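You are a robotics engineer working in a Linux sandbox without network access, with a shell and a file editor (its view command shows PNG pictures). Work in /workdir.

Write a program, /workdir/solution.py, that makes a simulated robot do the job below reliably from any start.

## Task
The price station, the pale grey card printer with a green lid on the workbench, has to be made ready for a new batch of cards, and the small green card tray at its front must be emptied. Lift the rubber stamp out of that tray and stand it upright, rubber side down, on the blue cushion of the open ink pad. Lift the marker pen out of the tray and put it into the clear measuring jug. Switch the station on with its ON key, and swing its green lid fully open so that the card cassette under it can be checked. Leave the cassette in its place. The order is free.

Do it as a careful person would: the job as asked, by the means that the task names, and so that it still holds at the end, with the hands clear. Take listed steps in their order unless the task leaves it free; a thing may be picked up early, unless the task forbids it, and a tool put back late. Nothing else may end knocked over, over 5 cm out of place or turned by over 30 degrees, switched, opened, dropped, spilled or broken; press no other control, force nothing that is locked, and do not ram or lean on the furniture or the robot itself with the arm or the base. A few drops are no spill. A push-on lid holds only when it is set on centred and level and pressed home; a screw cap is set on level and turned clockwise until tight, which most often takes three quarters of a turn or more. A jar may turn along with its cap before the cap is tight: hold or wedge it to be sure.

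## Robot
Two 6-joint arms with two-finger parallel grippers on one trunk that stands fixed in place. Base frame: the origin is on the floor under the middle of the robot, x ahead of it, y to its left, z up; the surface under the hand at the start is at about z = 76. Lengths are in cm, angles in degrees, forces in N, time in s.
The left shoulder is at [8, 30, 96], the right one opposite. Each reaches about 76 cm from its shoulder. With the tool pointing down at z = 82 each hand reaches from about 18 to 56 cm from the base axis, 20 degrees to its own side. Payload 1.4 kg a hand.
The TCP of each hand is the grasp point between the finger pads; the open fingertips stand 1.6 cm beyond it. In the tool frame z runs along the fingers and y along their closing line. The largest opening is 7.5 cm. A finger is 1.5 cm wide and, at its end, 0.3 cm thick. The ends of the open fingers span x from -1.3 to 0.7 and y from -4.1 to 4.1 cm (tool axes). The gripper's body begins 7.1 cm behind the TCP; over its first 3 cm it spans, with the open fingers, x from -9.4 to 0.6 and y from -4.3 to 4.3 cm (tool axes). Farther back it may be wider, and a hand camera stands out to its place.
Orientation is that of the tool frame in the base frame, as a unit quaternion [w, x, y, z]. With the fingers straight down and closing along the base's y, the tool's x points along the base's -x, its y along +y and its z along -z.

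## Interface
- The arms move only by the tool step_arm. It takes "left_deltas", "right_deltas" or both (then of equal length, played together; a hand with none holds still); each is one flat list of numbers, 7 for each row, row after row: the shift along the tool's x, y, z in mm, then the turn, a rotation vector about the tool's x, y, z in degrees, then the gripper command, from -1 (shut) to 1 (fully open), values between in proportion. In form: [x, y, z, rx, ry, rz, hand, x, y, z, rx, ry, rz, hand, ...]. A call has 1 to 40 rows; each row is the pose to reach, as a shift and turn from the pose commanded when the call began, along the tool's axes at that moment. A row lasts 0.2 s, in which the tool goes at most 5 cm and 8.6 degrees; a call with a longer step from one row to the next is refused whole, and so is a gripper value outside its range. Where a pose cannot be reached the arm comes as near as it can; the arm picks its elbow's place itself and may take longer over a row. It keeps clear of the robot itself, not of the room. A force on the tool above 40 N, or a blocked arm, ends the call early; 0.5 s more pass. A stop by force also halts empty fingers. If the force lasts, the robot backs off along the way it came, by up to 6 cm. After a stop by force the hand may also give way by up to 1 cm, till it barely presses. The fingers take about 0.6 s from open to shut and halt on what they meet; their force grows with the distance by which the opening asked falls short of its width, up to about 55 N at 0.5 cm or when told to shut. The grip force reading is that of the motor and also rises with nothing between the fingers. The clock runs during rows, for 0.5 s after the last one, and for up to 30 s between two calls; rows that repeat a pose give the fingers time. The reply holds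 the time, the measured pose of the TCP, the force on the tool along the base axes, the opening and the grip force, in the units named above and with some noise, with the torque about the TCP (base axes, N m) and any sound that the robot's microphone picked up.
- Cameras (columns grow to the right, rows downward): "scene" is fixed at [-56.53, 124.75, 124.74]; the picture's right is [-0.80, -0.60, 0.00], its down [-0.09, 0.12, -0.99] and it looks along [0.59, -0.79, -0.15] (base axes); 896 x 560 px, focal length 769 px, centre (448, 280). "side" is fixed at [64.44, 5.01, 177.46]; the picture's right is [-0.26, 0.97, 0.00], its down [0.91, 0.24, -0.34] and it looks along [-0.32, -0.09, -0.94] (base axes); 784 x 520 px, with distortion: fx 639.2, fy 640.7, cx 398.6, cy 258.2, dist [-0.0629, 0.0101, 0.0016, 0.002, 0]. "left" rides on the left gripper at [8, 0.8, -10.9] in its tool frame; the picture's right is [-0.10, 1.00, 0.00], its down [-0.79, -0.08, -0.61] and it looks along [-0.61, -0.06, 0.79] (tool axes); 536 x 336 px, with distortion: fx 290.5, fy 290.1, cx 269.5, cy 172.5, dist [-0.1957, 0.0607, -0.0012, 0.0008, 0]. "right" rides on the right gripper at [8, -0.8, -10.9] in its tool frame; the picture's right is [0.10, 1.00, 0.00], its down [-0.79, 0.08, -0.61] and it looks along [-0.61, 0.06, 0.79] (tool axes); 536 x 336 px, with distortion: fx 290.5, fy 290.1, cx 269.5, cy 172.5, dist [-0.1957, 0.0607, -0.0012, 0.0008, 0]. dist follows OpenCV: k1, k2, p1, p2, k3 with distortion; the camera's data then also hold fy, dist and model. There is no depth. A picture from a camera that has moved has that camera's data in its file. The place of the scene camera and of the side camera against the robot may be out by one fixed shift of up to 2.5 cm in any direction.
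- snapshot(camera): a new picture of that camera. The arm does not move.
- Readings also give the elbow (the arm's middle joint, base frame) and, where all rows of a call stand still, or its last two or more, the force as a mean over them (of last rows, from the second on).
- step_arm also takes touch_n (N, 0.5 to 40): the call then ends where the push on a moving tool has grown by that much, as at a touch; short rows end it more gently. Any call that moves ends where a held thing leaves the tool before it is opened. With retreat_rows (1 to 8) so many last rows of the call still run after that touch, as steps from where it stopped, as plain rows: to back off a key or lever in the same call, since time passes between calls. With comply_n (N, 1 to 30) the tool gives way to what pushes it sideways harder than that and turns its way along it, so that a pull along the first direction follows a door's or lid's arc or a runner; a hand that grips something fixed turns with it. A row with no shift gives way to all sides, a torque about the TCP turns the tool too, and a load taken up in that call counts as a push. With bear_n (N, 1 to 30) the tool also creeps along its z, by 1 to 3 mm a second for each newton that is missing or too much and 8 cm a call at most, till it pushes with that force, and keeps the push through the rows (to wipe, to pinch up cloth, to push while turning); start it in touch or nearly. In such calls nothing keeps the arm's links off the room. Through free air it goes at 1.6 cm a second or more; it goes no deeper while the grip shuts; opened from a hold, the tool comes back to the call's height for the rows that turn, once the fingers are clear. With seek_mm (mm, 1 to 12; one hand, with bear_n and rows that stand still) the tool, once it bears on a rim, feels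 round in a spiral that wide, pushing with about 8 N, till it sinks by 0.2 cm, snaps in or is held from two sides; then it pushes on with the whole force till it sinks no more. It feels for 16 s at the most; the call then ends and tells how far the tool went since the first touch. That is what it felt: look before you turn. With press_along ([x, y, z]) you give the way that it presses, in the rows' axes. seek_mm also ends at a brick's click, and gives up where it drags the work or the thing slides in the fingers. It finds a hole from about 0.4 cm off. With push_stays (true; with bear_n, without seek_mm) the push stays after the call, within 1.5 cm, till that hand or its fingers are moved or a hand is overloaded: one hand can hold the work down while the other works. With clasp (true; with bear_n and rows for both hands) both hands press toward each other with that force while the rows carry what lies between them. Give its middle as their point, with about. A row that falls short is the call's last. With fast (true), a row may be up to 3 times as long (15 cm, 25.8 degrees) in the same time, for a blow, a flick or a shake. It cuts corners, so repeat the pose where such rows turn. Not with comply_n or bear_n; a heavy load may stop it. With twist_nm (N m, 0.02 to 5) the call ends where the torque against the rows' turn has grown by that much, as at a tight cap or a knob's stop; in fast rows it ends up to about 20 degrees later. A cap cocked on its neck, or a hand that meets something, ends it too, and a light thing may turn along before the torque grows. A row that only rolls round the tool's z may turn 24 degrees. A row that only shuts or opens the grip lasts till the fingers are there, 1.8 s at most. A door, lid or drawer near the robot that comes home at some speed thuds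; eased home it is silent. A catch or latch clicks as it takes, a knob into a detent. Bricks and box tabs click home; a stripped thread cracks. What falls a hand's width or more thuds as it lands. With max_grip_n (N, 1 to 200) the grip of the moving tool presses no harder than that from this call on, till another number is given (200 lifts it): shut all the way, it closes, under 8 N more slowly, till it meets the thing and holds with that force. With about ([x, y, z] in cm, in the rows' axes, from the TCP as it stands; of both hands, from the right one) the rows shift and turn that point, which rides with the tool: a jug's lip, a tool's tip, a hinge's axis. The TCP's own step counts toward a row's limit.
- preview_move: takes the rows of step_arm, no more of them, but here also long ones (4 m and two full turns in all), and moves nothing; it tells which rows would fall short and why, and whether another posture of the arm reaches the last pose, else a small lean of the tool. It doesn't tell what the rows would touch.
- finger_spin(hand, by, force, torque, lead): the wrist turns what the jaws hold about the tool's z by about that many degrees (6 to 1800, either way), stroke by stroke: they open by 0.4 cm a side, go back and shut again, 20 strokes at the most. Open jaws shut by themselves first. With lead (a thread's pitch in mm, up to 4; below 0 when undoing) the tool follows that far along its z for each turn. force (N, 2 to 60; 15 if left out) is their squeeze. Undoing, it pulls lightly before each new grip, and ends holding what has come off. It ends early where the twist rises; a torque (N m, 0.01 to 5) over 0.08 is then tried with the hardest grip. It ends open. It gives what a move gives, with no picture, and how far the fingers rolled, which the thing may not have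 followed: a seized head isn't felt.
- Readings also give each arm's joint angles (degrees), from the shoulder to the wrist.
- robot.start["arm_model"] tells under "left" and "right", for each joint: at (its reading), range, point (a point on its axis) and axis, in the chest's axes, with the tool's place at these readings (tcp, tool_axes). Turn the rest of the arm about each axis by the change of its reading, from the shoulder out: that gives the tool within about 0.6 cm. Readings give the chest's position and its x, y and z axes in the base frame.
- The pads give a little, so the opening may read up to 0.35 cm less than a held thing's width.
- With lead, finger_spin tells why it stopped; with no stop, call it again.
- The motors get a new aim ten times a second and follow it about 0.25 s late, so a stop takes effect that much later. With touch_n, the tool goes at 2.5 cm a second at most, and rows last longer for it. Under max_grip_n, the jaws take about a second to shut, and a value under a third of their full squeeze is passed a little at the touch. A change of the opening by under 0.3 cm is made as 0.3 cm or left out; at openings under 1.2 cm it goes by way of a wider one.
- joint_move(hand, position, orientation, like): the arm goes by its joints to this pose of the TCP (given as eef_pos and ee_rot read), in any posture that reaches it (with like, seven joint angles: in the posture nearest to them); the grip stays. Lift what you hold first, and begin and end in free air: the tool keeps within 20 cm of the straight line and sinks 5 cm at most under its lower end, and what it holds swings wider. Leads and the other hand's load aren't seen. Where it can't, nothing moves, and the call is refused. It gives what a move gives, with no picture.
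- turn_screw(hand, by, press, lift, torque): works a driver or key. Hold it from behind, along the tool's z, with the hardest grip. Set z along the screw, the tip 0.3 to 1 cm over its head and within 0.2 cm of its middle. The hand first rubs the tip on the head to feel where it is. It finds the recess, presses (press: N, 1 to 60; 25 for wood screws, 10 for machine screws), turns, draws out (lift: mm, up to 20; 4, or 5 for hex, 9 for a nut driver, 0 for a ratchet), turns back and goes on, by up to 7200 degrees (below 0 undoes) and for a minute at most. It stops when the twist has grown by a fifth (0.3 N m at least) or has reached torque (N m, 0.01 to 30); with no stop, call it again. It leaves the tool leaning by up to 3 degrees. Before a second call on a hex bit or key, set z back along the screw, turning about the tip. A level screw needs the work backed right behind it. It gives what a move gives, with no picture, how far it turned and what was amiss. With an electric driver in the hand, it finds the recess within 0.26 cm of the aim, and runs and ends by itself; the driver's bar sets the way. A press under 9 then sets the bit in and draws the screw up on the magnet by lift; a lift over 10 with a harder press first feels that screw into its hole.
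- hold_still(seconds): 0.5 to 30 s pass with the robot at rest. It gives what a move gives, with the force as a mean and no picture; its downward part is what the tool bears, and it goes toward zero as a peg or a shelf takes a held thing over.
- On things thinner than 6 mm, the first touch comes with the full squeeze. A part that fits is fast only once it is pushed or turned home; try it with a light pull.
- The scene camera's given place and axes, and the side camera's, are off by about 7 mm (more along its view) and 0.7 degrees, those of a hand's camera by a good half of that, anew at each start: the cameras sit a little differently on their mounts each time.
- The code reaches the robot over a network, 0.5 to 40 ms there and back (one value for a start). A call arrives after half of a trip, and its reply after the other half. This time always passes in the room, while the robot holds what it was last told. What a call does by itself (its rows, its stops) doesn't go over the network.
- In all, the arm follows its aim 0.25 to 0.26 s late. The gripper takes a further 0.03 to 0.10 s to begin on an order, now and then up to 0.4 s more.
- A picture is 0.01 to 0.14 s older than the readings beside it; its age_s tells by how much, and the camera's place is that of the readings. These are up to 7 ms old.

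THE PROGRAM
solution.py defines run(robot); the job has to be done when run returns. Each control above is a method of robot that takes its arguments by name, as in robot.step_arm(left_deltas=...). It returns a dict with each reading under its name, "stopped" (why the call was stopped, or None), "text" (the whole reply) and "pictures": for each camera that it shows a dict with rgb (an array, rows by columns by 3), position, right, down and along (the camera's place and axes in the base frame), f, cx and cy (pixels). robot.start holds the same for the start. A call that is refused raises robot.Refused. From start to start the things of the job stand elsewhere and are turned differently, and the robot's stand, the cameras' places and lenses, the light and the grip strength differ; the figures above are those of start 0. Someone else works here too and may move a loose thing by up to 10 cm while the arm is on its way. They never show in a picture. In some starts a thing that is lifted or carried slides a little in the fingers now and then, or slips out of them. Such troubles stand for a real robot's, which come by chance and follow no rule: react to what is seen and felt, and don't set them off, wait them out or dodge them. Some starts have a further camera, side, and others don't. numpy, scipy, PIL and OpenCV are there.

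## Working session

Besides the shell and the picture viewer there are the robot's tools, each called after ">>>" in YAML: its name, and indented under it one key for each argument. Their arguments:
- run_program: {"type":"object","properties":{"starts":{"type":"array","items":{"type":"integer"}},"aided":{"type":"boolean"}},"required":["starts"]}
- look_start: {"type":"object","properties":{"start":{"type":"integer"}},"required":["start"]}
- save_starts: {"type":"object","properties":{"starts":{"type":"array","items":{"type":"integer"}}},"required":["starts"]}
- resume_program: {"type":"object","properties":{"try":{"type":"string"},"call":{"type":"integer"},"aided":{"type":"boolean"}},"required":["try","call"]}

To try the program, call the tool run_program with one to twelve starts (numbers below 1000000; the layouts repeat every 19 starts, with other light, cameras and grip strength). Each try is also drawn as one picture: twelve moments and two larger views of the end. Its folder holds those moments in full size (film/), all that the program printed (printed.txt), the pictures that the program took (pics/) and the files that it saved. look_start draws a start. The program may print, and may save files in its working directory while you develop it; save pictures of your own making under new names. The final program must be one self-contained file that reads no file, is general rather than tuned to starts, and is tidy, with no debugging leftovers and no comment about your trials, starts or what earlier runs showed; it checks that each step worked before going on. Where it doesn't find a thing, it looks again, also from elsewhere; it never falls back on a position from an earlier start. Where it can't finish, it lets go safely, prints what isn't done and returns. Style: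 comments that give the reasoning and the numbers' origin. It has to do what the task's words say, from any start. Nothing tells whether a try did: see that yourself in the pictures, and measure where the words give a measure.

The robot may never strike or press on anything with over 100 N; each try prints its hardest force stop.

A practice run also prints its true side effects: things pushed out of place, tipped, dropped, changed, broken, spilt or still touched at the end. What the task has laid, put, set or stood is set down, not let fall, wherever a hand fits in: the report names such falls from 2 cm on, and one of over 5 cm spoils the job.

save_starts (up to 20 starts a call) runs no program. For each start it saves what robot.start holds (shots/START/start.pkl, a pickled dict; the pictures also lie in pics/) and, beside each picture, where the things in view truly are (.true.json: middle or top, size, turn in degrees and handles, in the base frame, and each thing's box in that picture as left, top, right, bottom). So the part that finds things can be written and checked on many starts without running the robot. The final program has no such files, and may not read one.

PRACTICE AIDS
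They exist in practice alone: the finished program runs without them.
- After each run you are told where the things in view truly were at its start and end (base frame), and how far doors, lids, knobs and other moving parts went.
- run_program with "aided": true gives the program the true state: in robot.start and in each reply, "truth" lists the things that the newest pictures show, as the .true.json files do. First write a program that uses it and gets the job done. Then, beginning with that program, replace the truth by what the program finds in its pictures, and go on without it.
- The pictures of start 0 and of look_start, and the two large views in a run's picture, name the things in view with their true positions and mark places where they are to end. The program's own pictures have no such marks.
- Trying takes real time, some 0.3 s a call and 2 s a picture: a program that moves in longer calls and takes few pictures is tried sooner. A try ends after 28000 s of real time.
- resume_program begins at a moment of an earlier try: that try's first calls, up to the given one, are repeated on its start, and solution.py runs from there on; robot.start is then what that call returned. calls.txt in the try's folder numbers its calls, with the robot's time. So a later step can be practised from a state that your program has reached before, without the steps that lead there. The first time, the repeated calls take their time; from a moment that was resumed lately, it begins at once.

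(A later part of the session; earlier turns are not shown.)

View /workdir/v/a.png

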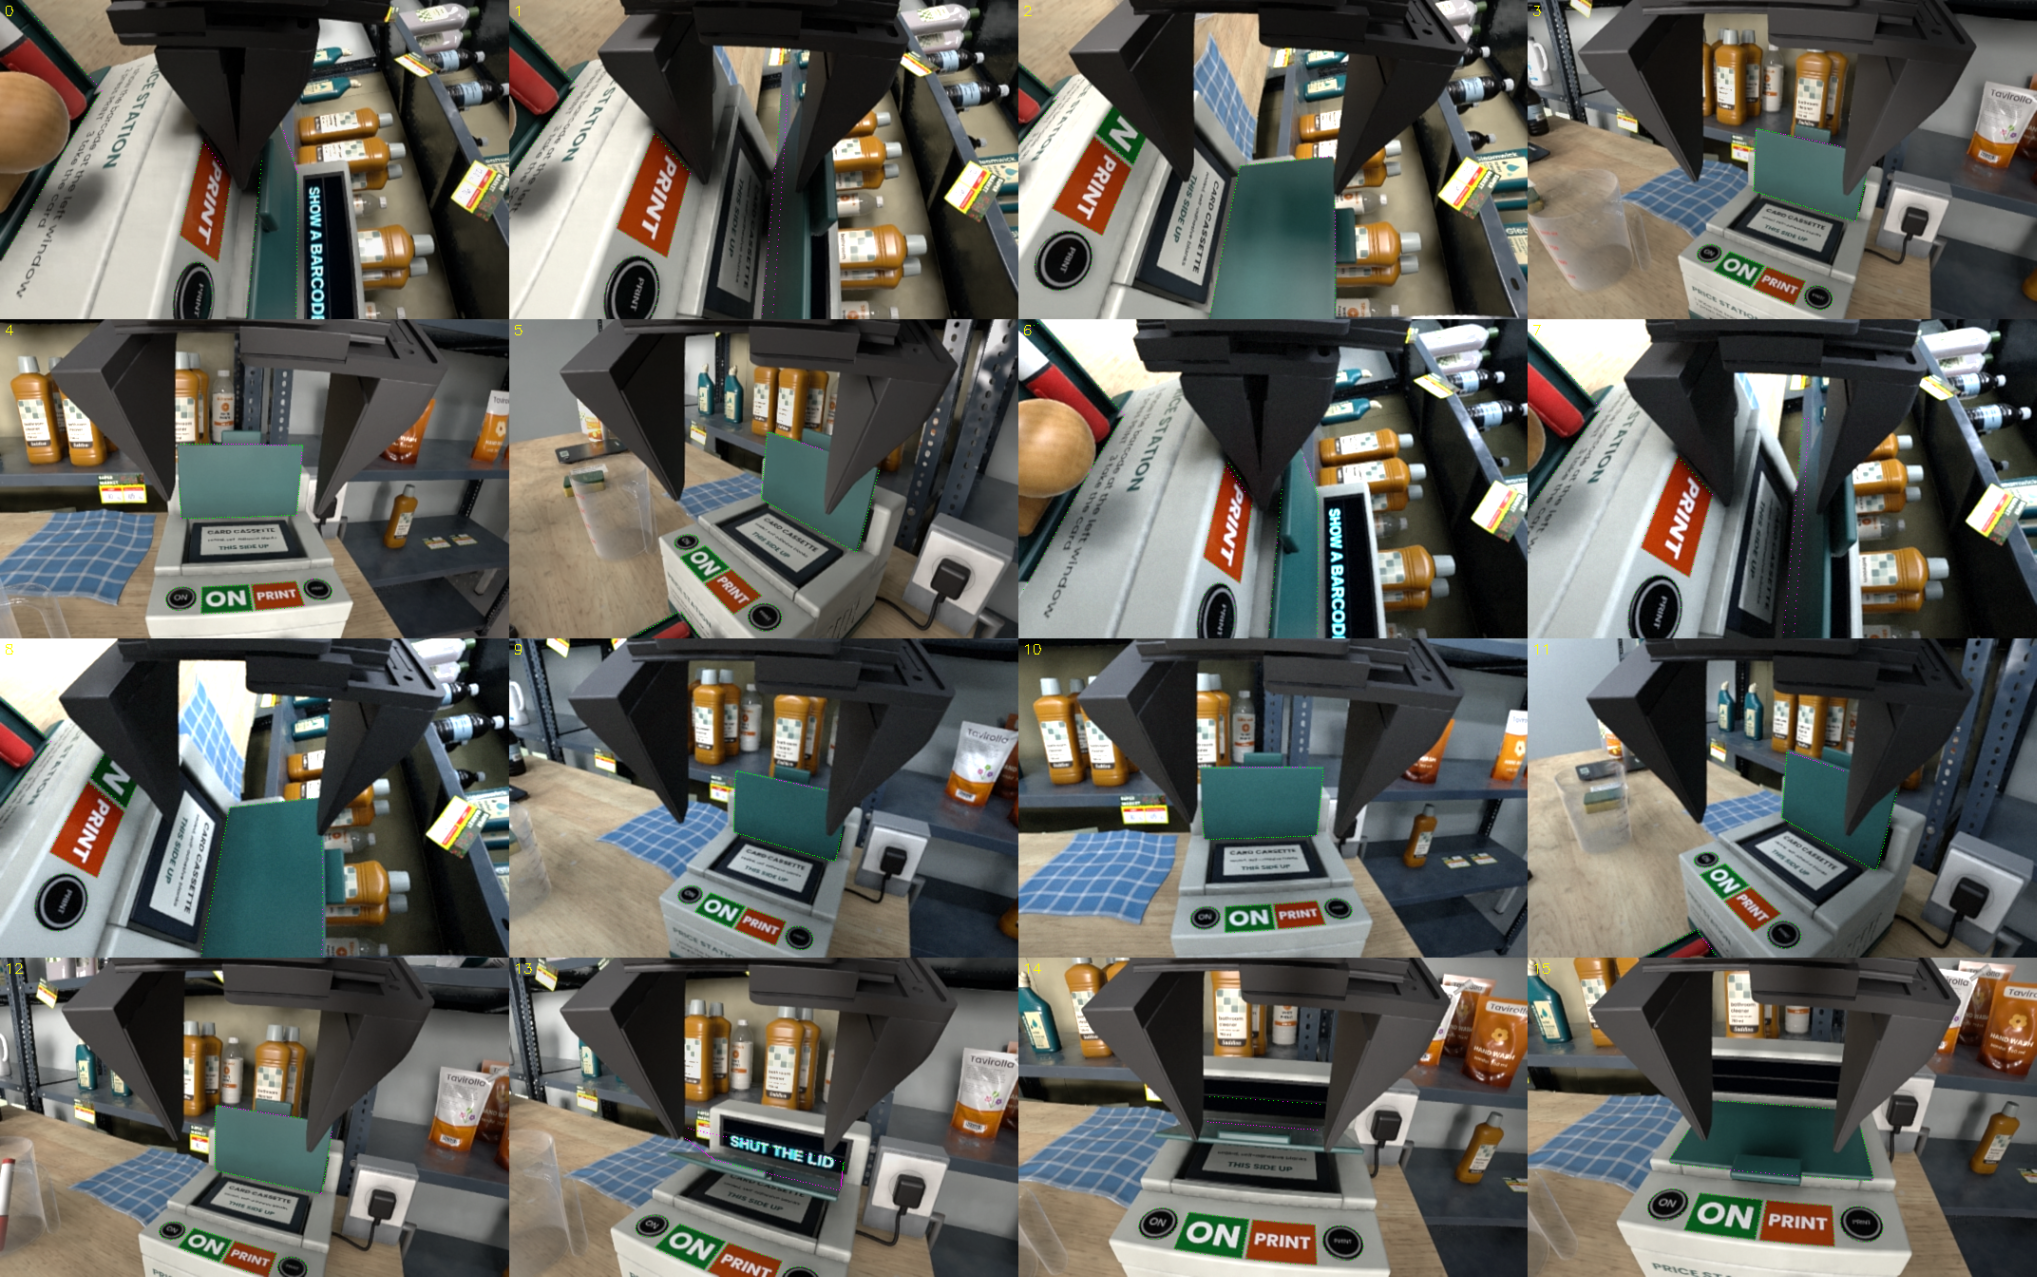

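```bash
cd /workdir && ls && cat build.sh && wc -l src/*.py dev/*.py && cat src/10_geom.py src/20_vision.py
```

```text
__pycache__
build.sh
camu.py
dev
fitfinger.py
fitst.py
fitst2.py
kin.py
lib.py
mont.py
pics
runs
shots
solution.py
src
start0
summ.py
v
vis0.py
zoom.py
#!/bin/bash
# usage: build.sh [dev-file...]  -> lib.py (final code) and solution.py (final code + dev files)
cd /workdir; cat src/*.py > lib.py; cat lib.py "$@" > solution.py; python3 -m py_compile solution.py
  119 src/10_geom.py
  189 src/20_vision.py
  190 src/25_shapes.py
  183 src/30_arm.py
  184 src/40_world.py
  211 src/50_job.py
  106 src/60_steps.py
   15 dev/a.py
    9 dev/calls.py
   44 dev/dims.py
   25 dev/dry.py
   37 dev/exp1.py
   32 dev/exp2.py
   31 dev/exp3.py
   16 dev/exp4.py
   42 dev/exp5.py
   56 dev/exp6.py
   29 dev/exp7.py
   37 dev/exp8.py
   40 dev/exp9.py
   47 dev/log.py
   35 dev/rp.py
   23 dev/t_cal.py
   26 dev/t_cal2.py
   18 dev/t_cal3.py
   16 dev/t_det.py
   13 dev/t_lid.py
   30 dev/t_plan.py
 1803 total
"""Make the price station ready: stamp onto the ink pad, pen into the jug, ON key, lid open.

Lengths are in cm, angles in degrees, forces in N.  Everything is found with the hand cameras by
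fitting a thing's known outline to a picture.  The same fits calibrate the robot at the start: the
fingers show how each camera sits on its mount, and the station shows each arm's joint errors.
"""
import copy
import itertools
from collections import namedtuple

import cv2
import numpy as np
from scipy.optimize import least_squares
from scipy.spatial.transform import Rotation

# --------------------------------------------------------------------------------------------------
# Geometry
# --------------------------------------------------------------------------------------------------
X, Y, Z = np.eye(3)
TABLE = 76.0  # height of the workbench, from the robot's description


def rot(axis, degrees):
    """Matrix of a turn about a unit axis."""
    x, y, z = axis
    cross = np.array([[0, -z, y], [z, 0, -x], [-y, x, 0]])
    angle = np.radians(degrees)
    return np.eye(3) + np.sin(angle) * cross + (1 - np.cos(angle)) * cross @ cross


def turn(vector):
    """Matrix of a rotation vector given in degrees."""
    return cv2.Rodrigues(np.radians(np.asarray(vector, float)))[0]


def turn_of(matrix):
    """Rotation vector, in degrees, of a matrix."""
    return Rotation.from_matrix(matrix).as_rotvec(degrees=True)


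def upright(matrix):
    """The true rotation nearest to axes that were given with rounded figures."""
    return Rotation.from_matrix(matrix).as_matrix()


def norm(vector):
    return np.linalg.norm(vector, axis=-1)


def bearing(vector):
    """Direction of a vector seen from above."""
    return np.degrees(np.arctan2(vector[1], vector[0]))


def pointing(tilt, yaw=0.0, roll=0.0):
    """Tool axes: fingers down, rolled, then tilted up by `tilt` toward the direction `yaw`."""
    return rot(Z, yaw) @ rot(Y, -tilt) @ rot(Z, roll) @ np.diag([-1.0, 1.0, -1.0])


class Pose:
    """A place p and axes R.  `pose @ other` chains two poses, `pose(points)` carries points."""

    def __init__(self, p=(0, 0, 0), R=np.eye(3)):
        self.p, self.R = np.array(p, float), np.array(R, float)

    @staticmethod
    def level(x, y, z, yaw):
        return Pose((x, y, z), rot(Z, yaw))

    @staticmethod
    def pinned(point, place, R):
        """The pose with axes R that brings its own `point` to `place`."""
        return Pose(place - R @ np.asarray(point, float), R)

    def __matmul__(self, other):
        return Pose(self(other.p), self.R @ other.R)

    def __call__(self, points):
        return np.asarray(points, float) @ self.R.T + self.p

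    @property
    def inverse(self):
        return Pose(-self.p @ self.R, self.R.T)

    @property
    def yaw(self):
        return bearing(self.R[:, 0])

    def moved(self, shift, rotation=(0, 0, 0)):
        """Shifted, and turned about its own origin, along the outer frame's axes."""
        return Pose(self.p + shift, turn(rotation) @ self.R)

    def gap_to(self, other):
        """Shift and rotation vector, in the outer frame, that lead to another pose."""
        return other.p - self.p, turn_of(other.R @ self.R.T)

    def toward(self, other, share):
        shift, rotation = self.gap_to(other)
        return self.moved(share * shift, share * rotation)


def lean(pose):
    """How far a pose's z axis is from upright."""
    return np.degrees(np.arccos(np.clip(pose.R[2, 2], -1, 1)))


def box(x0, x1, y0, y1, z0, z1):
    """Corners of a box."""
    return np.array(list(itertools.product((x0, x1), (y0, y1), (z0, z1))), float)


def lathe(*profile, at=(0, 0, 0), along=Z, sides=24):
    """Points of a round body, from (distance along its axis, radius) pairs."""
    first = X if along[2] else Y
    angles = np.linspace(0, 2 * np.pi, sides, endpoint=False)[:, None]
    circle = np.cos(angles) * first + np.sin(angles) * np.cross(along, first)
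    return np.vstack([at + height * along + radius * circle for height, radius in profile])




# --------------------------------------------------------------------------------------------------
# Seeing: outlines of known shapes are fitted to the edges in a picture
# --------------------------------------------------------------------------------------------------
# A shade weighs the relative changes of red, green and blue.  A step in it across an outline then
# does not depend on the exposure or on the colour cast.
DARK = (-0.3, -0.5, -0.2)
WHITE = (0.0, 0.0, 1.0)  # wood, green plastic and red all reflect little blue
RED = (1.0, -1.0, 0.0)
WARM = (1.0, 0.0, -1.0)
COOL = (-1.0, 0.0, 1.0)
TEAL = (-1.0, 0.5, 0.5)
BLUE = (-0.5, 0.0, 1.0)  # sets blue off from black as well as from wood

# A thing is a list of convex parts, each with the shade in which it exceeds its surroundings and
# the least step in that shade that counts as its edge.
Part = namedtuple("Part", "points shade step")
Outline = namedtuple("Outline", "points tangents weights steps")
Fit = namedtuple("Fit", "pose share length")  # how much of the visible outline was found, and how many cm
SPACING = 0.3  # between the points of an outline


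class View:
    """A picture with the pose of its camera (x to the right, y down, z along the view)."""

    def __init__(self, picture, camera, bench=1.0):
        self.camera = camera
        self.focal = np.array([picture["f"], picture.get("fy", picture["f"])])
        self.centre = np.array([picture["cx"], picture["cy"]])
        self.dist = np.array(picture.get("dist", [0.0] * 5), float)
        rgb = cv2.GaussianBlur(picture["rgb"].astype(np.float32), (0, 0), 0.7)
        # The added tenth of the mean keeps the grain of black areas from turning into colour.
        self.rgb = ((rgb + 0.1 * rgb.mean() + 1) / bench).astype(np.float32)
        self.clear = np.ones(rgb.shape[:2], np.uint8)

    def project(self, points):
        """Pixels of points, by OpenCV's lens model, which only holds near the picture."""
        local = self.camera.inverse(points)
        x, y = np.moveaxis(np.clip(local[..., :2] / np.maximum(local[..., 2:], 1), -1.5, 1.5), -1, 0)
        k1, k2, p1, p2, k3 = self.dist
        r = x * x + y * y
        gain = 1 + r * (k1 + r * (k2 + r * k3))
        bent = (x * gain + 2 * p1 * x * y + p2 * (r + 2 * x * x), y * gain + p1 * (r + 2 * y * y) + 2 * p2 * x * y)
        return np.stack(bent, -1) * self.focal + self.centre

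    def onto(self, pixel, height):
        """Where a pixel's ray meets a level plane, or None if it does not point down to it."""
        flat = cv2.undistortPoints(((pixel - self.centre) / self.focal)[None, None], np.eye(3), self.dist)
        ray = self.camera.R @ np.append(flat, 1)
        return self.camera.p + ray * (height - self.camera.p[2]) / ray[2] if ray[2] < -0.2 else None

    def hide(self, points, margin=4):
        """Leave out what lies behind a convex body, and `margin` pixels round it."""
        hull = cv2.convexHull(self.project(points).round().astype(np.int32))
        cv2.fillConvexPoly(self.clear, hull, 0)
        cv2.polylines(self.clear, [hull], True, 0, 2 * margin)

    def only(self, mask):
        """A copy that leaves out all but the inside of a mask."""
        other = copy.copy(self)
        other.clear = self.clear & cv2.erode(mask.astype(np.uint8), np.ones((5, 5)))
        return other

    def shows(self, points):
        u, v = np.moveaxis(self.project(points).round().astype(int), -1, 0)
        rows, columns = self.clear.shape
        inside = (u > 2) & (u < columns - 3) & (v > 2) & (v < rows - 3) & (self.camera.inverse(points)[..., 2] > 3)
        return inside & (self.clear[v.clip(0, rows - 1), u.clip(0, columns - 1)] > 0)

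    def colours(self, pixels):
        """Colours at a two-dimensional array of pixels."""
        return cv2.remap(self.rgb, pixels.astype(np.float32), None, cv2.INTER_LINEAR, borderMode=cv2.BORDER_REPLICATE)

    def blobs(self, test):
        """Middles of the largest patches whose log colours pass test(red, green, blue)."""
        mask = cv2.morphologyEx(test(*cv2.split(np.log(self.rgb))) * self.clear, cv2.MORPH_OPEN, np.ones((2, 2)))
        mask = cv2.morphologyEx(mask, cv2.MORPH_CLOSE, np.ones((5, 5)))
        _, _, stats, middles = cv2.connectedComponentsWithStats(mask)
        areas = stats[1:, cv2.CC_STAT_AREA]
        return [middles[1 + i] for i in np.argsort(-areas)[:12] if areas[i] >= 30]

    def outline(self, parts, pose, spacing=SPACING):
        """Points every `spacing` cm along the parts' outlines, less those that another part covers."""
        def flat(points):
            local = self.camera.inverse(pose(points))
            return local[:, :2] / np.maximum(local[:, 2:], 1)

        rings = [part.points[cv2.convexHull(flat(part.points).astype(np.float32), returnPoints=False).ravel()]
                 for part in parts]
        polygons = [flat(ring) for ring in rings]
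        ranges = [norm(pose(part.points.mean(0)) - self.camera.p) for part in parts]
        pieces = []
        for i, (part, ring) in enumerate(zip(parts, rings)):
            sides = np.roll(ring, -1, 0) - ring
            lengths = norm(sides) + 1e-9
            ends = np.cumsum(lengths)
            along = np.arange(spacing / 2, ends[-1], spacing)
            side = np.searchsorted(ends, along)
            tangents = sides[side] / lengths[side, None]
            points = ring[side] + tangents * (along - ends[side] + lengths[side])[:, None]
            spots, keep = flat(points), np.ones(len(points), bool)
            for j, polygon in enumerate(polygons):
                if j != i and (ranges[j] < ranges[i] or parts[j].shade == part.shade):
                    way, to_spot = np.roll(polygon, -1, 0) - polygon, spots[:, None] - polygon
                    keep &= (way[:, 0] * to_spot[..., 1] - way[:, 1] * to_spot[..., 0]).min(1) < 0
            count = keep.sum()
            pieces.append((points[keep], tangents[keep], np.tile(part.shade, (count, 1)), np.full(count, part.step)))
        return Outline(*map(np.concatenate, zip(*pieces)))

    def inward(self, outline, pose):
        """The outline's pixels, and unit vectors from them into the part."""
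        pixels = self.project(pose(outline.points))
        way = self.project(pose(outline.points + 0.01 * outline.tangents)) - pixels
        return pixels, way[:, ::-1] * (-1, 1) / (norm(way)[:, None] + 1e-9)

    def edges(self, parts, pose, reach):
        """The best edge within `reach` pixels across each visible outline point.

        Gives the points, the edges' pixels, the normals and whether an edge was there at all.
        """
        outline = self.outline(parts, pose)
        outline = Outline(*(field[self.shows(pose(outline.points))] for field in outline))
        pixels, normals = self.inward(outline, pose)
        if not len(pixels):
            return outline.points, pixels, normals, np.zeros(0, bool)
        offsets = np.arange(-reach - 2, reach + 2.1, 0.5)
        line = pixels[:, None] + offsets[:, None] * normals[:, None]
        beside = normals[:, None, ::-1] * (1, -1)
        colours = sum(self.colours(line + k * beside) for k in (-1, 0, 1)) / 3
        profile = np.einsum("nkc,nc->nk", colours, outline.weights / colours.mean(1))
        rise = profile[:, 6:] - profile[:, :-6]  # over 3 pixels, about the width of the blur
        before, here, after = rise[:, :-2], rise[:, 1:-1], rise[:, 2:]
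        offsets = offsets[4:-4]
        peak = (here >= before) & (here > after) & (here > outline.steps[:, None])
        best = (peak * here * np.exp(-0.5 * (offsets / reach) ** 2)).argmax(1)
        pick = np.arange(len(best)), best
        fine = 0.25 * (before - after)[pick] / np.minimum((before - 2 * here + after)[pick], -1e-6)
        return outline.points, pixels + (offsets[best] + fine.clip(-0.5, 0.5))[:, None] * normals, normals, peak[pick]

    def contrast(self, parts, pose, shifts, depth):
        """For each shift of a thing: how well the shades `depth` cm inside and outside of it agree."""
        outline = self.outline(parts, pose, spacing=0.7)
        points = pose(outline.points) + shifts[:, None]
        across = self.inward(outline, pose)[1] * depth * self.focal[0] / norm(pose.p - self.camera.p)
        pixels, shown = self.project(points), self.shows(points)
        ratios = self.colours(pixels + across) / self.colours(pixels - across)
        rise = np.einsum("snc,nc->sn", np.log(ratios), outline.weights)
        return ((rise / (2 * outline.steps)).clip(-1, 1) * shown).mean(1)


def fit(view, parts, guess, slack, reach=10, pivot=None):
    """Pull a thing's outline onto the edges of a picture, searching ever less far.

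    `slack` is how far the guess may be off: cm along x, y, z and degrees about them.  These are the
    axes of `pivot`, or else the base's axes at the thing's origin.
    """
    def placed(change):
        return pivot @ Pose(change[:3], turn(change[3:])) @ pivot.inverse @ guess

    pivot = pivot or Pose(guess.p)
    change, stiffness = np.zeros(6), np.diag(1 / np.square(slack))
    for reach in np.geomspace(reach, 2, 9).round():
        points, pixels, normals, there = view.edges(parts, placed(change), reach)

        def misses(change):
            return ((view.project(placed(change)(points)) - pixels) * normals).sum(1)[there]

        miss, width = misses(change), max(0.6, reach / 4)
        slopes = np.stack([(misses(change + 0.01 * unit) - miss) / 0.01 for unit in np.eye(6)], 1)
        step = np.zeros(6)
        for _ in range(6):  # Cauchy weights, so that other things' edges do not pull
            weighted = slopes.T / (width ** 2 + (miss + slopes @ step) ** 2) / 4
            step = -np.linalg.solve(weighted @ slopes + stiffness, weighted @ miss + stiffness @ change)
        change = change + step
    hits = (abs(misses(change)) < 1.2).sum()
    return Fit(placed(change), hits / max(len(points), 1), SPACING * hits)


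def search(view, parts, guesses, slack, spread=0.7, depth=0.5):
    """Fit the most promising of many guesses, each tried up to `spread` cm to all sides."""
    line = np.arange(-spread, spread + 0.01, 1.4 * depth)
    shifts = np.array(list(itertools.product(line, line, [0])))
    ranked = []
    for guess in guesses:
        scores = view.contrast(parts, guess, shifts, depth)
        ranked.append((scores.max(), guess.moved(shifts[scores.argmax()])))
    ranked.sort(key=lambda entry: -entry[0])
    return [fit(view, parts, guess, slack) for _, guess in ranked[:6]]
```

```bash
cd /workdir && cat src/25_shapes.py src/30_arm.py
```

```text
# --------------------------------------------------------------------------------------------------
# Shapes, as measured on the things themselves
# --------------------------------------------------------------------------------------------------
def finger(side, opening):
    """A finger's corners in the tool's frame, as four cross-sections from tip to root; side is +1 or -1."""
    sections = [(1.6, -0.5, 0.28), (-1.09, -2.54, 0.76), (-3.5, -4.37, 1.76), (-5.5, -5.9, 2.6)]  # z, back, thickness
    corners = np.array([[(back, 0, z), (0.65, 0, z), (0.65, thickness, z)] for z, back, thickness in sections])
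    return (corners + Y * opening / 2) * (1, side, 1)


def fingertip(tilt):
    """The lowest corner of the fingertips of a hand tilted by so much."""
    return np.array([0.65 if tilt >= 0 else -0.5, 0, 1.6])


def hand_points(opening):
    """Points on the hand's surface, in the tool's frame: fingers, body, camera and wrist."""
    fingers = [np.linspace(near, far, 3, endpoint=False).reshape(-1, 3)
               for side in (1, -1) for near, far in itertools.pairwise(finger(side, opening)[:, ::2])]
    body = list(itertools.product((-9.4, -4.4, 0.6), (-5.5, -2, 2, 5.5), (-7.1,)))
    camera = box(6.6, 10.4, -2.3, 2.3, -13.3, -9.7)
    wrist = lathe((-12, 4), (-18, 4), (-24, 4), at=(-4.4, 0, 0), sides=6)
    return np.vstack([*fingers, body, camera, [(3.5, 0, -12)], wrist])


# The station's origin is on the bench under the middle between its keys; x runs to its back.
STATION = [
    Part(box(-1.75, 1.2, 0.15, 4.27, 12.68, 12.68), DARK, 0.1),  # green ON label
    Part(box(-1.75, 1.2, -4.27, -0.15, 12.68, 12.68), DARK, 0.1),  # red PRINT label
    Part(lathe((12.65, 1.3), at=(0, 6, 0)), DARK, 0.1),  # ON key
    Part(lathe((12.65, 1.3), at=(0, -6, 0)), DARK, 0.1),  # PRINT key
    Part(box(2.88, 11.5, -6.9, 6.9, 13.45, 13.85), DARK, 0.1),  # lid
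    Part(box(12.53, 12.53, -7.12, 7.12, 14.27, 17.96), DARK, 0.1),  # display
    Part(box(-9.54, -2.2, -6.13, 6.13, 2.08, 3.07), DARK, 0.1),  # tray
]
DECK = Pose(12.6 * Z)
ON_LABEL, ON_KEY = (-0.3, 2.2, 12.68), np.array([0, 6, 12.65])
TRAY_FLOOR = 2.4
LID = [Part(STATION[4].points, TEAL, 0.15)]
HINGE, TAB, TAB_WIDTH, LID_STOP = np.array([11.6, 0, 13.7]), np.array([2.0, 0, 14.35]), 4.3, 92


def lid(angle):
    """The pose of the lid in the station's frame."""
    return Pose.pinned(HINGE, HINGE, rot(Y, angle))


class Thing:
    """A loose thing: how it looks, how it may rest, and how much room it takes."""
    name = ""
    parts = []
    rests = []  # poses in which it can lie on a plane at height 0
    spot = (0, 0, 0)  # the point behind the middle of its coloured patch
    turns = ()  # the turns about the vertical that are worth trying
    twins = [Pose()]  # the turns after which it looks the same
    slack = (1, 1, 0.3, 1, 1, 8)
    share, length = 0.65, 14  # a sighting needs this share of the visible outline, and so many cm of it
    distance = 26  # from which a camera sees it well

    @property
    def points(self):
        return np.vstack([part.points for part in self.parts])

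    @property
    def corners(self):
        """A few points that span it, for the question of where it has room."""
        low, high = self.points.min(0), self.points.max(0)
        return np.array(list(itertools.product(*np.linspace(low, high, 3).T)))

    def search(self, view, ground):
        """Fits at the view's patches of the thing's colour; ground(place) is the height that bears it there."""
        guesses = []
        for pixel, rest, height in itertools.product(view.blobs(self.colour), self.rests, (0, Pad.top, TRAY_FLOOR)):
            place = view.onto(pixel, TABLE + height + rest(self.spot)[2])
            if place is not None and ground(place) == height:
                guesses += [Pose.pinned(self.spot, place, rot(Z, yaw) @ rest.R) for yaw in self.turns]
        return search(view, self.parts, guesses, self.slack)

    def telling(self, view):
        """The part of a view in which the thing's outline can be told."""
        return view

    def believes(self, seen):
        return seen.share >= self.share and seen.length >= self.length


class Pen(Thing):
    """Its origin is its middle; x runs to its cap."""
    name = "marker pen"
    radius, end = 0.85, 6.75
    width, opening = 2 * radius, 4.5
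    parts = [Part(lathe((2.0, 0.92), (end, 0.75), along=X), RED, 0.25),  # cap
             Part(lathe((-6.0, 0.84), (1.85, 0.84), along=X), WHITE, 0.1),  # barrel
             Part(lathe((-end, 0.81), (-6.0, 0.81), along=X), RED, 0.25)]  # end plug
    rests, spot, turns = [Pose(radius * Z)], (4.3, 0, 0), range(0, 360, 6)

    @staticmethod
    def colour(red, green, blue):
        return (red - green > 0.55) & (blue - green > -0.1)

    def obstacles(self, pose):
        return [block(pose, -self.end, self.end, -1, 1, -1, 1)]

    def grips(self, pose):
        """Across the barrel, with the lower corner of the fingertips 0.7 cm under its axis.

        Only a hand that holds one end, and leans toward the other, can stand it on the jug's floor.
        """
        stances = [(5.0, -33, 0), (5.0, -26, 0.1), (-3.0, 20, 0.05), (-3.0, 35, 0.1), (0, 15, 0), (0, 0, 0), (3.0, 10, 0.1)]
        return [(Pose.pinned(fingertip(tilt), (facing * along, 0, -0.7), pointing(tilt, 90 - 90 * facing)), cost)
                for facing in (1, -1) for along, tilt, cost in stances]


class Stamp(Thing):
    """Its origin is the middle of its rubber; x runs along its block and z up its handle."""
    name = "rubber stamp"
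    knob = 6.22
    width, opening = 3.1, 6.5
    parts = [Part(np.vstack([box(-3.15, 3.15, -1.15, 1.15, 0.45, 1.65), box(-2.85, 2.85, -1.45, 1.45, 0.45, 1.65)]), WARM, 0.08),
             Part(lathe((1.65, 1.1), (3.5, 0.62)), WARM, 0.08),  # the neck, which narrows and widens again
             Part(lathe((3.5, 0.62), (5.6, 1.38)), WARM, 0.08),
             Part(lathe(*zip(knob + 1.53 * np.sin(np.linspace(-1.5, 1.5, 13)), 1.55 * np.cos(np.linspace(-1.5, 1.5, 13)))), WARM, 0.08)]
    rests, spot, turns = [Pose(), Pose(1.5 * Z, rot(X, 90))], (0, 0, 3.3), range(0, 360, 15)
    twins = [Pose(), Pose(R=rot(Z, 180))]

    @staticmethod
    def colour(red, green, blue):
        return (red - blue > 0.2) & (red - green < 0.45) & (red - green > 0.06) & (red - blue < 0.9)

    def obstacles(self, pose):
        return [block(pose, -3.2, 3.2, -1.6, 1.6, 0, 2), block(pose, -1.5, 1.5, -1.5, 1.5, 0, 7.8)]

    def grips(self, pose):
        """By the knob: from any side if it stands, and across the handle, clear of the bench, if it lies."""
        if lean(pose) < 45:
            return [(Pose.pinned((-0.5, 0, 0.1), self.knob * Z, pointing(tilt, yaw)), abs(tilt - 22) / 200)
                    for tilt in (8, 20, 32, 44) for yaw in range(0, 360, 12)]
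        knob, handle = pose(self.knob * Z), bearing(pose.R[:, 2])
        return [(pose.inverse @ Pose.pinned(fingertip(tilt), knob - 1.2 * Z, pointing(tilt, handle + yaw)), 0)
                for tilt in (-32, -22, 0, 20, 35) for yaw in (0, 180)]


class Pad(Thing):
    """Its origin is the middle of its cushion's top; x runs along the cushion."""
    name = "ink pad"
    top = 1.4
    parts = [Part(box(-4.95, 4.95, -3.08, 3.08, 0, 0), BLUE, 0.3)]
    rests, turns = [Pose(top * Z)], range(0, 180, 10)
    slack = (1, 1, 0.2, 0.5, 0.5, 8)

    @staticmethod
    def colour(red, green, blue):
        return (blue - red > 0.7) & (blue - green > 0.4)

    def search(self, view, ground):
        return super().search(view, lambda place: None if ground(place) is None else 0)

    def obstacles(self, pose):
        return [block(pose, -5.6, 5.6, -3.7, 3.7, -self.top, 0.2)]


class Jug(Thing):
    """Its origin is on the bench under its axis.  Its wall is milky, so paler than the wood behind."""
    name = "measuring jug"
    height, floor = 14.5, 0.7
    parts = [Part(lathe((0, 5.0), (height, 6.0), sides=36), COOL, 0.04)]
    slack = (1.5, 1.5, 0.1, 0.3, 0.3, 0.1)
    share, length = 0.55, 20
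    spot, distance = (0, 0, 5), 34

    def telling(self, view):
        """Only wood shows it: leave out what is far from the wood's colour or brightness."""
        red, green, blue = cv2.split(cv2.blur(np.log(view.rgb), (3, 3)))
        plain = (blue - red > -0.2) & (blue - red < 0.45) & (abs(red + blue - 2 * green) < 0.2)
        light = green - np.median(green[(abs(blue - red) < 0.1) & (view.clear > 0)])
        return view.only(plain & (abs(light) < 0.5))

    def search(self, view, ground):
        """It has no colour of its own, so every place within reach is tried."""
        places = [np.array([x, y, TABLE]) for x in range(24, 81, 7) for y in range(-25, 60, 7)]
        guesses = [Pose(place) for place in places if view.shows(place + Z) and ground(place) is not None]
        return search(view, self.parts, guesses, self.slack, spread=3.5)

    def obstacles(self, pose):
        return [tube(pose.p, 5.2, 6.3, TABLE + self.height)]


PEN, STAMP, PAD, JUG = Pen(), Stamp(), Pad(), Jug()


# --------------------------------------------------------------------------------------------------
# An arm: kinematics, calibration, motion and its camera
# --------------------------------------------------------------------------------------------------
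FULL_OPENING = 7.5
JOINTS = [0, 1, 3, 4, 5, 6]  # the third of the seven listed joints does not exist on this arm
STIFFNESS = np.array([8000, 8000, 8000, 1000, 1000, 1000])  # N cm per radian: the force read against the joints' lag
Load = namedtuple("Load", "thing grip home")  # what a hand holds, the tool's pose in its frame, and where it lay


class Mishap(Exception):
    """Something is not as it was last seen, so the step has to look again and start over."""


class Chain:
    """An arm's kinematics from the robot's own model, for many postures at once."""

    def __init__(self, start, hand):
        model = start["arm_model"][hand]
        chest = Pose(start["chest position"], upright(np.transpose(start["chest axes"])))
        self.rest = np.array(model["at"])[JOINTS]
        self.low, self.high = np.array(model["range"])[JOINTS].T
        self.points = chest(model["point"])[JOINTS]
        axes = (np.array(model["axis"]) @ chest.R.T)[JOINTS]
        self.axes = axes / norm(axes)[:, None]
        self.tool = chest @ Pose(model["tcp"], upright(np.transpose(model["tool_axes"])))

    def forward(self, angles):
        """For rows of joint angles: the tool's places and axes, and the joints' points and axes."""
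        R, p, points, axes = np.tile(np.eye(3), (len(angles), 1, 1)), np.zeros((len(angles), 3)), [], []
        for point, axis, angle in zip(self.points, self.axes, (angles - self.rest).T):
            points.append(R @ point + p)
            axes.append(R @ axis)
            R = R @ rot(axis, angle[:, None, None])
            p = points[-1] - R @ point
        return R @ self.tool.p + p, R @ self.tool.R, np.stack(points, 1), np.stack(axes, 1)

    def poses(self, angles):
        return [Pose(p, R) for p, R in zip(*self.forward(np.atleast_2d(angles))[:2])]

    def solve(self, poses):
        """Joint angles for tool poses, and the degrees that they keep from the nearest limit.

        A pose out of reach gets a negative figure that grows with the miss.
        """
        places, axes = np.array([pose.p for pose in poses]), np.array([pose.R for pose in poses])
        angles = np.tile(self.rest, (len(poses), 1))
        angles[:, 0] += self.axes[0, 2] * (bearing((places - self.points[0]).T) - bearing(self.tool.p - self.points[0]))
        for _ in range(16):  # damped least squares; a radian counts as the hand's length, 20 cm
            p, R, points, ways = self.forward(angles)
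            miss = np.hstack([places - p, 20 * np.radians(turn_of(axes @ R.transpose(0, 2, 1)))])
            slopes = np.concatenate([np.cross(ways, p[:, None] - points), 20 * ways], 2)
            step = np.degrees(np.linalg.solve(slopes @ slopes.transpose(0, 2, 1) + np.eye(6), slopes @ miss[..., None]))
            step = step[..., 0] / np.maximum(1, abs(step).max(1) / 30)
            angles = (angles + step).clip(self.low, self.high)
        room = np.minimum(angles - self.low, self.high - angles)
        room[:, 2] -= 10  # a nearly straight elbow has little reach left to correct with
        return angles, np.where(norm(miss) < 0.05, room.min(1), -10 - norm(miss))


class Arm:
    """Poses here are true ones: the joints' readings plus the errors found by calibration."""

    def __init__(self, robot, hand):
        self.robot, self.hand = robot, hand
        self.chain = Chain(robot.start, hand)
        self.errors = np.zeros(6)  # true joint angles less their readings
        self.mount_error = np.zeros(3)  # true place of the camera less its given one, in the tool's frame
        self.bench = 1.0  # colour of the bench in this camera
        self.grip = 1.0  # the last gripper command
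        self.load = None
        self.note(robot.start)
        self.aim = self.angles

    def note(self, reply):
        self.reply = reply
        quaternion = np.roll(reply[f"{self.hand}_ee_rot"], -1)
        self.read = Pose(reply[f"{self.hand}_eef_pos"], Rotation.from_quat(quaternion).as_matrix())
        self.readings = np.array(reply[f"{self.hand}_joint angles"])[JOINTS]
        self.opening = reply[f"{self.hand}_gripper_width"]

    @property
    def angles(self):
        return self.readings + self.errors

    @property
    def pose(self):
        # The joint readings are rounded more coarsely than the pose, so they only give the correction.
        read, true = self.chain.poses([self.readings, self.angles])
        return self.read @ read.inverse @ true

    def sweep(self, postures, pace, origin):
        """Rows that lead by the joints through some postures, at most `pace` cm or twice as many degrees each."""
        rows = [origin]
        for posture in postures:
            p, R = self.chain.forward(np.linspace(rows[-1], posture, 11))[:2]
            longest = max(norm(np.diff(p, axis=0)).max(), norm(turn_of(R[1:] @ R[:-1].transpose(0, 2, 1))).max() / 2)
            rows += list(np.linspace(rows[-1], posture, int(10 * longest / pace) + 2)[1:])
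        return rows

    def follow(self, postures, pace=1.0, onward=False, **options):
        """Run through postures, given as true joint angles.

        The steps are reckoned from where the tool is, and the robot adds them to where it was told
        to be.  So the lead that the soft joints need against sag and friction is carried along.
        With `onward` they are reckoned from the last call's end, which gives up a lead put on by it.
        """
        rows = self.sweep([*postures, postures[-1]], pace, self.aim if onward else self.angles)
        self.aim, poses = rows[-1], self.chain.poses(rows - self.errors)
        for first in range(0, len(poses) - 1, 40):  # a call takes 40 rows
            steps = [poses[first].inverse @ pose for pose in poses[first + 1:first + 41]]
            deltas = [float(value) for step in steps for value in (*10 * step.p, *turn_of(step.R), self.grip)]
            self.note(self.robot.step_arm(**{f"{self.hand}_deltas": deltas}, **options))
            if self.reply["stopped"]:
                raise Mishap(f"the {self.hand} arm was stopped: {self.reply['stopped']}")

    def slide(self, goal, pace=1.0):
        """Move the tool along a straight line."""
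        here = self.pose
        shift, rotation = here.gap_to(goal)
        count = int(max(norm(shift), norm(rotation) / 2) / pace) + 1
        self.follow(self.chain.solve([here.toward(goal, (i + 1) / count) for i in range(count)])[0], 1.5 * pace)

    def settle(self, goal, within=0.15):
        """Slide to a pose and take up what friction leaves of the way."""
        for _ in range(5):
            self.slide(goal)
            shift, rotation = self.pose.gap_to(goal)
            if norm(shift) < within and norm(rotation) < 10 * within:
                break

    def strained(self, force):
        """The posture to ask for so that the tool, held where it is, pushes with a force."""
        p, _, points, axes = self.chain.forward(self.angles[None])
        return self.angles + np.degrees(np.cross(axes[0], p - points[0]) @ force / STIFFNESS)

    def set_opening(self, opening, force=25):
        self.grip = 2 * opening / FULL_OPENING - 1
        self.follow([self.angles], max_grip_n=force)

    def holds(self, width):
        """Whether something of this width is between the fingers; the pads give by 0.35 cm."""
        return -0.7 < self.opening - width < 0.5

    @property
    def points(self):
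        """Points on the hand and on its load, in the tool's frame."""
        held = [self.load.grip.inverse(self.load.thing.corners)] if self.load else []
        return np.vstack([hand_points(self.opening), *held])

    def view_of(self, picture, tips=0):
        """A picture as a view with the gripper left out, but for so many sections of the fingertips."""
        given = Pose(picture["position"], upright(np.transpose([picture[k] for k in ("right", "down", "along")])))
        view = View(picture, self.pose @ Pose(self.mount_error) @ self.read.inverse @ given, self.bench)
        for side in (1, -1):
            for section in range(tips, 3):
                view.hide(self.pose(finger(side, self.opening)[section:section + 2].reshape(-1, 3)))
        view.hide(self.pose(box(-9.4, 0.6, -6.5, 6.5, -6.1, -6.1)))  # the rail that the fingers run on
        return view

    def picture(self):
        self.note(self.robot.hold_still(seconds=0.5))  # the arm creeps on a little after a move
        return self.robot.snapshot(camera=self.hand)["pictures"][self.hand]

    def view(self):
        return self.view_of(self.picture())

    def calibrate_camera(self, pictures):
        """Find the camera's place from its view of the open fingers, and the bench's colour.

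        The fingers are dark and keep their place in the picture, so the brightest of several
        pictures shows them against a light ground all round.  The last picture is the present one.
        """
        view = self.view_of({**pictures[-1], "rgb": np.max([picture["rgb"] for picture in pictures], 0)}, tips=2)
        fingers = [Part(finger(side, self.opening)[section:section + 2].reshape(-1, 3), DARK, 0.1)
                   for side in (1, -1) for section in (0, 1)]
        seen = fit(view, fingers, self.pose, slack=(0.5, 0.5, 0.5, 0.01, 0.01, 0.01), reach=16)
        self.mount_error = -self.pose.inverse(seen.pose.p)
        # The top third of the picture is what lies under the hand: mostly bare bench.
        ground = self.view_of(pictures[-1]).rgb[:110, 150:-150].reshape(-1, 3)
        self.bench = np.median(ground[ground.sum(1) > np.median(ground.sum(1))], 0)
        return seen
```

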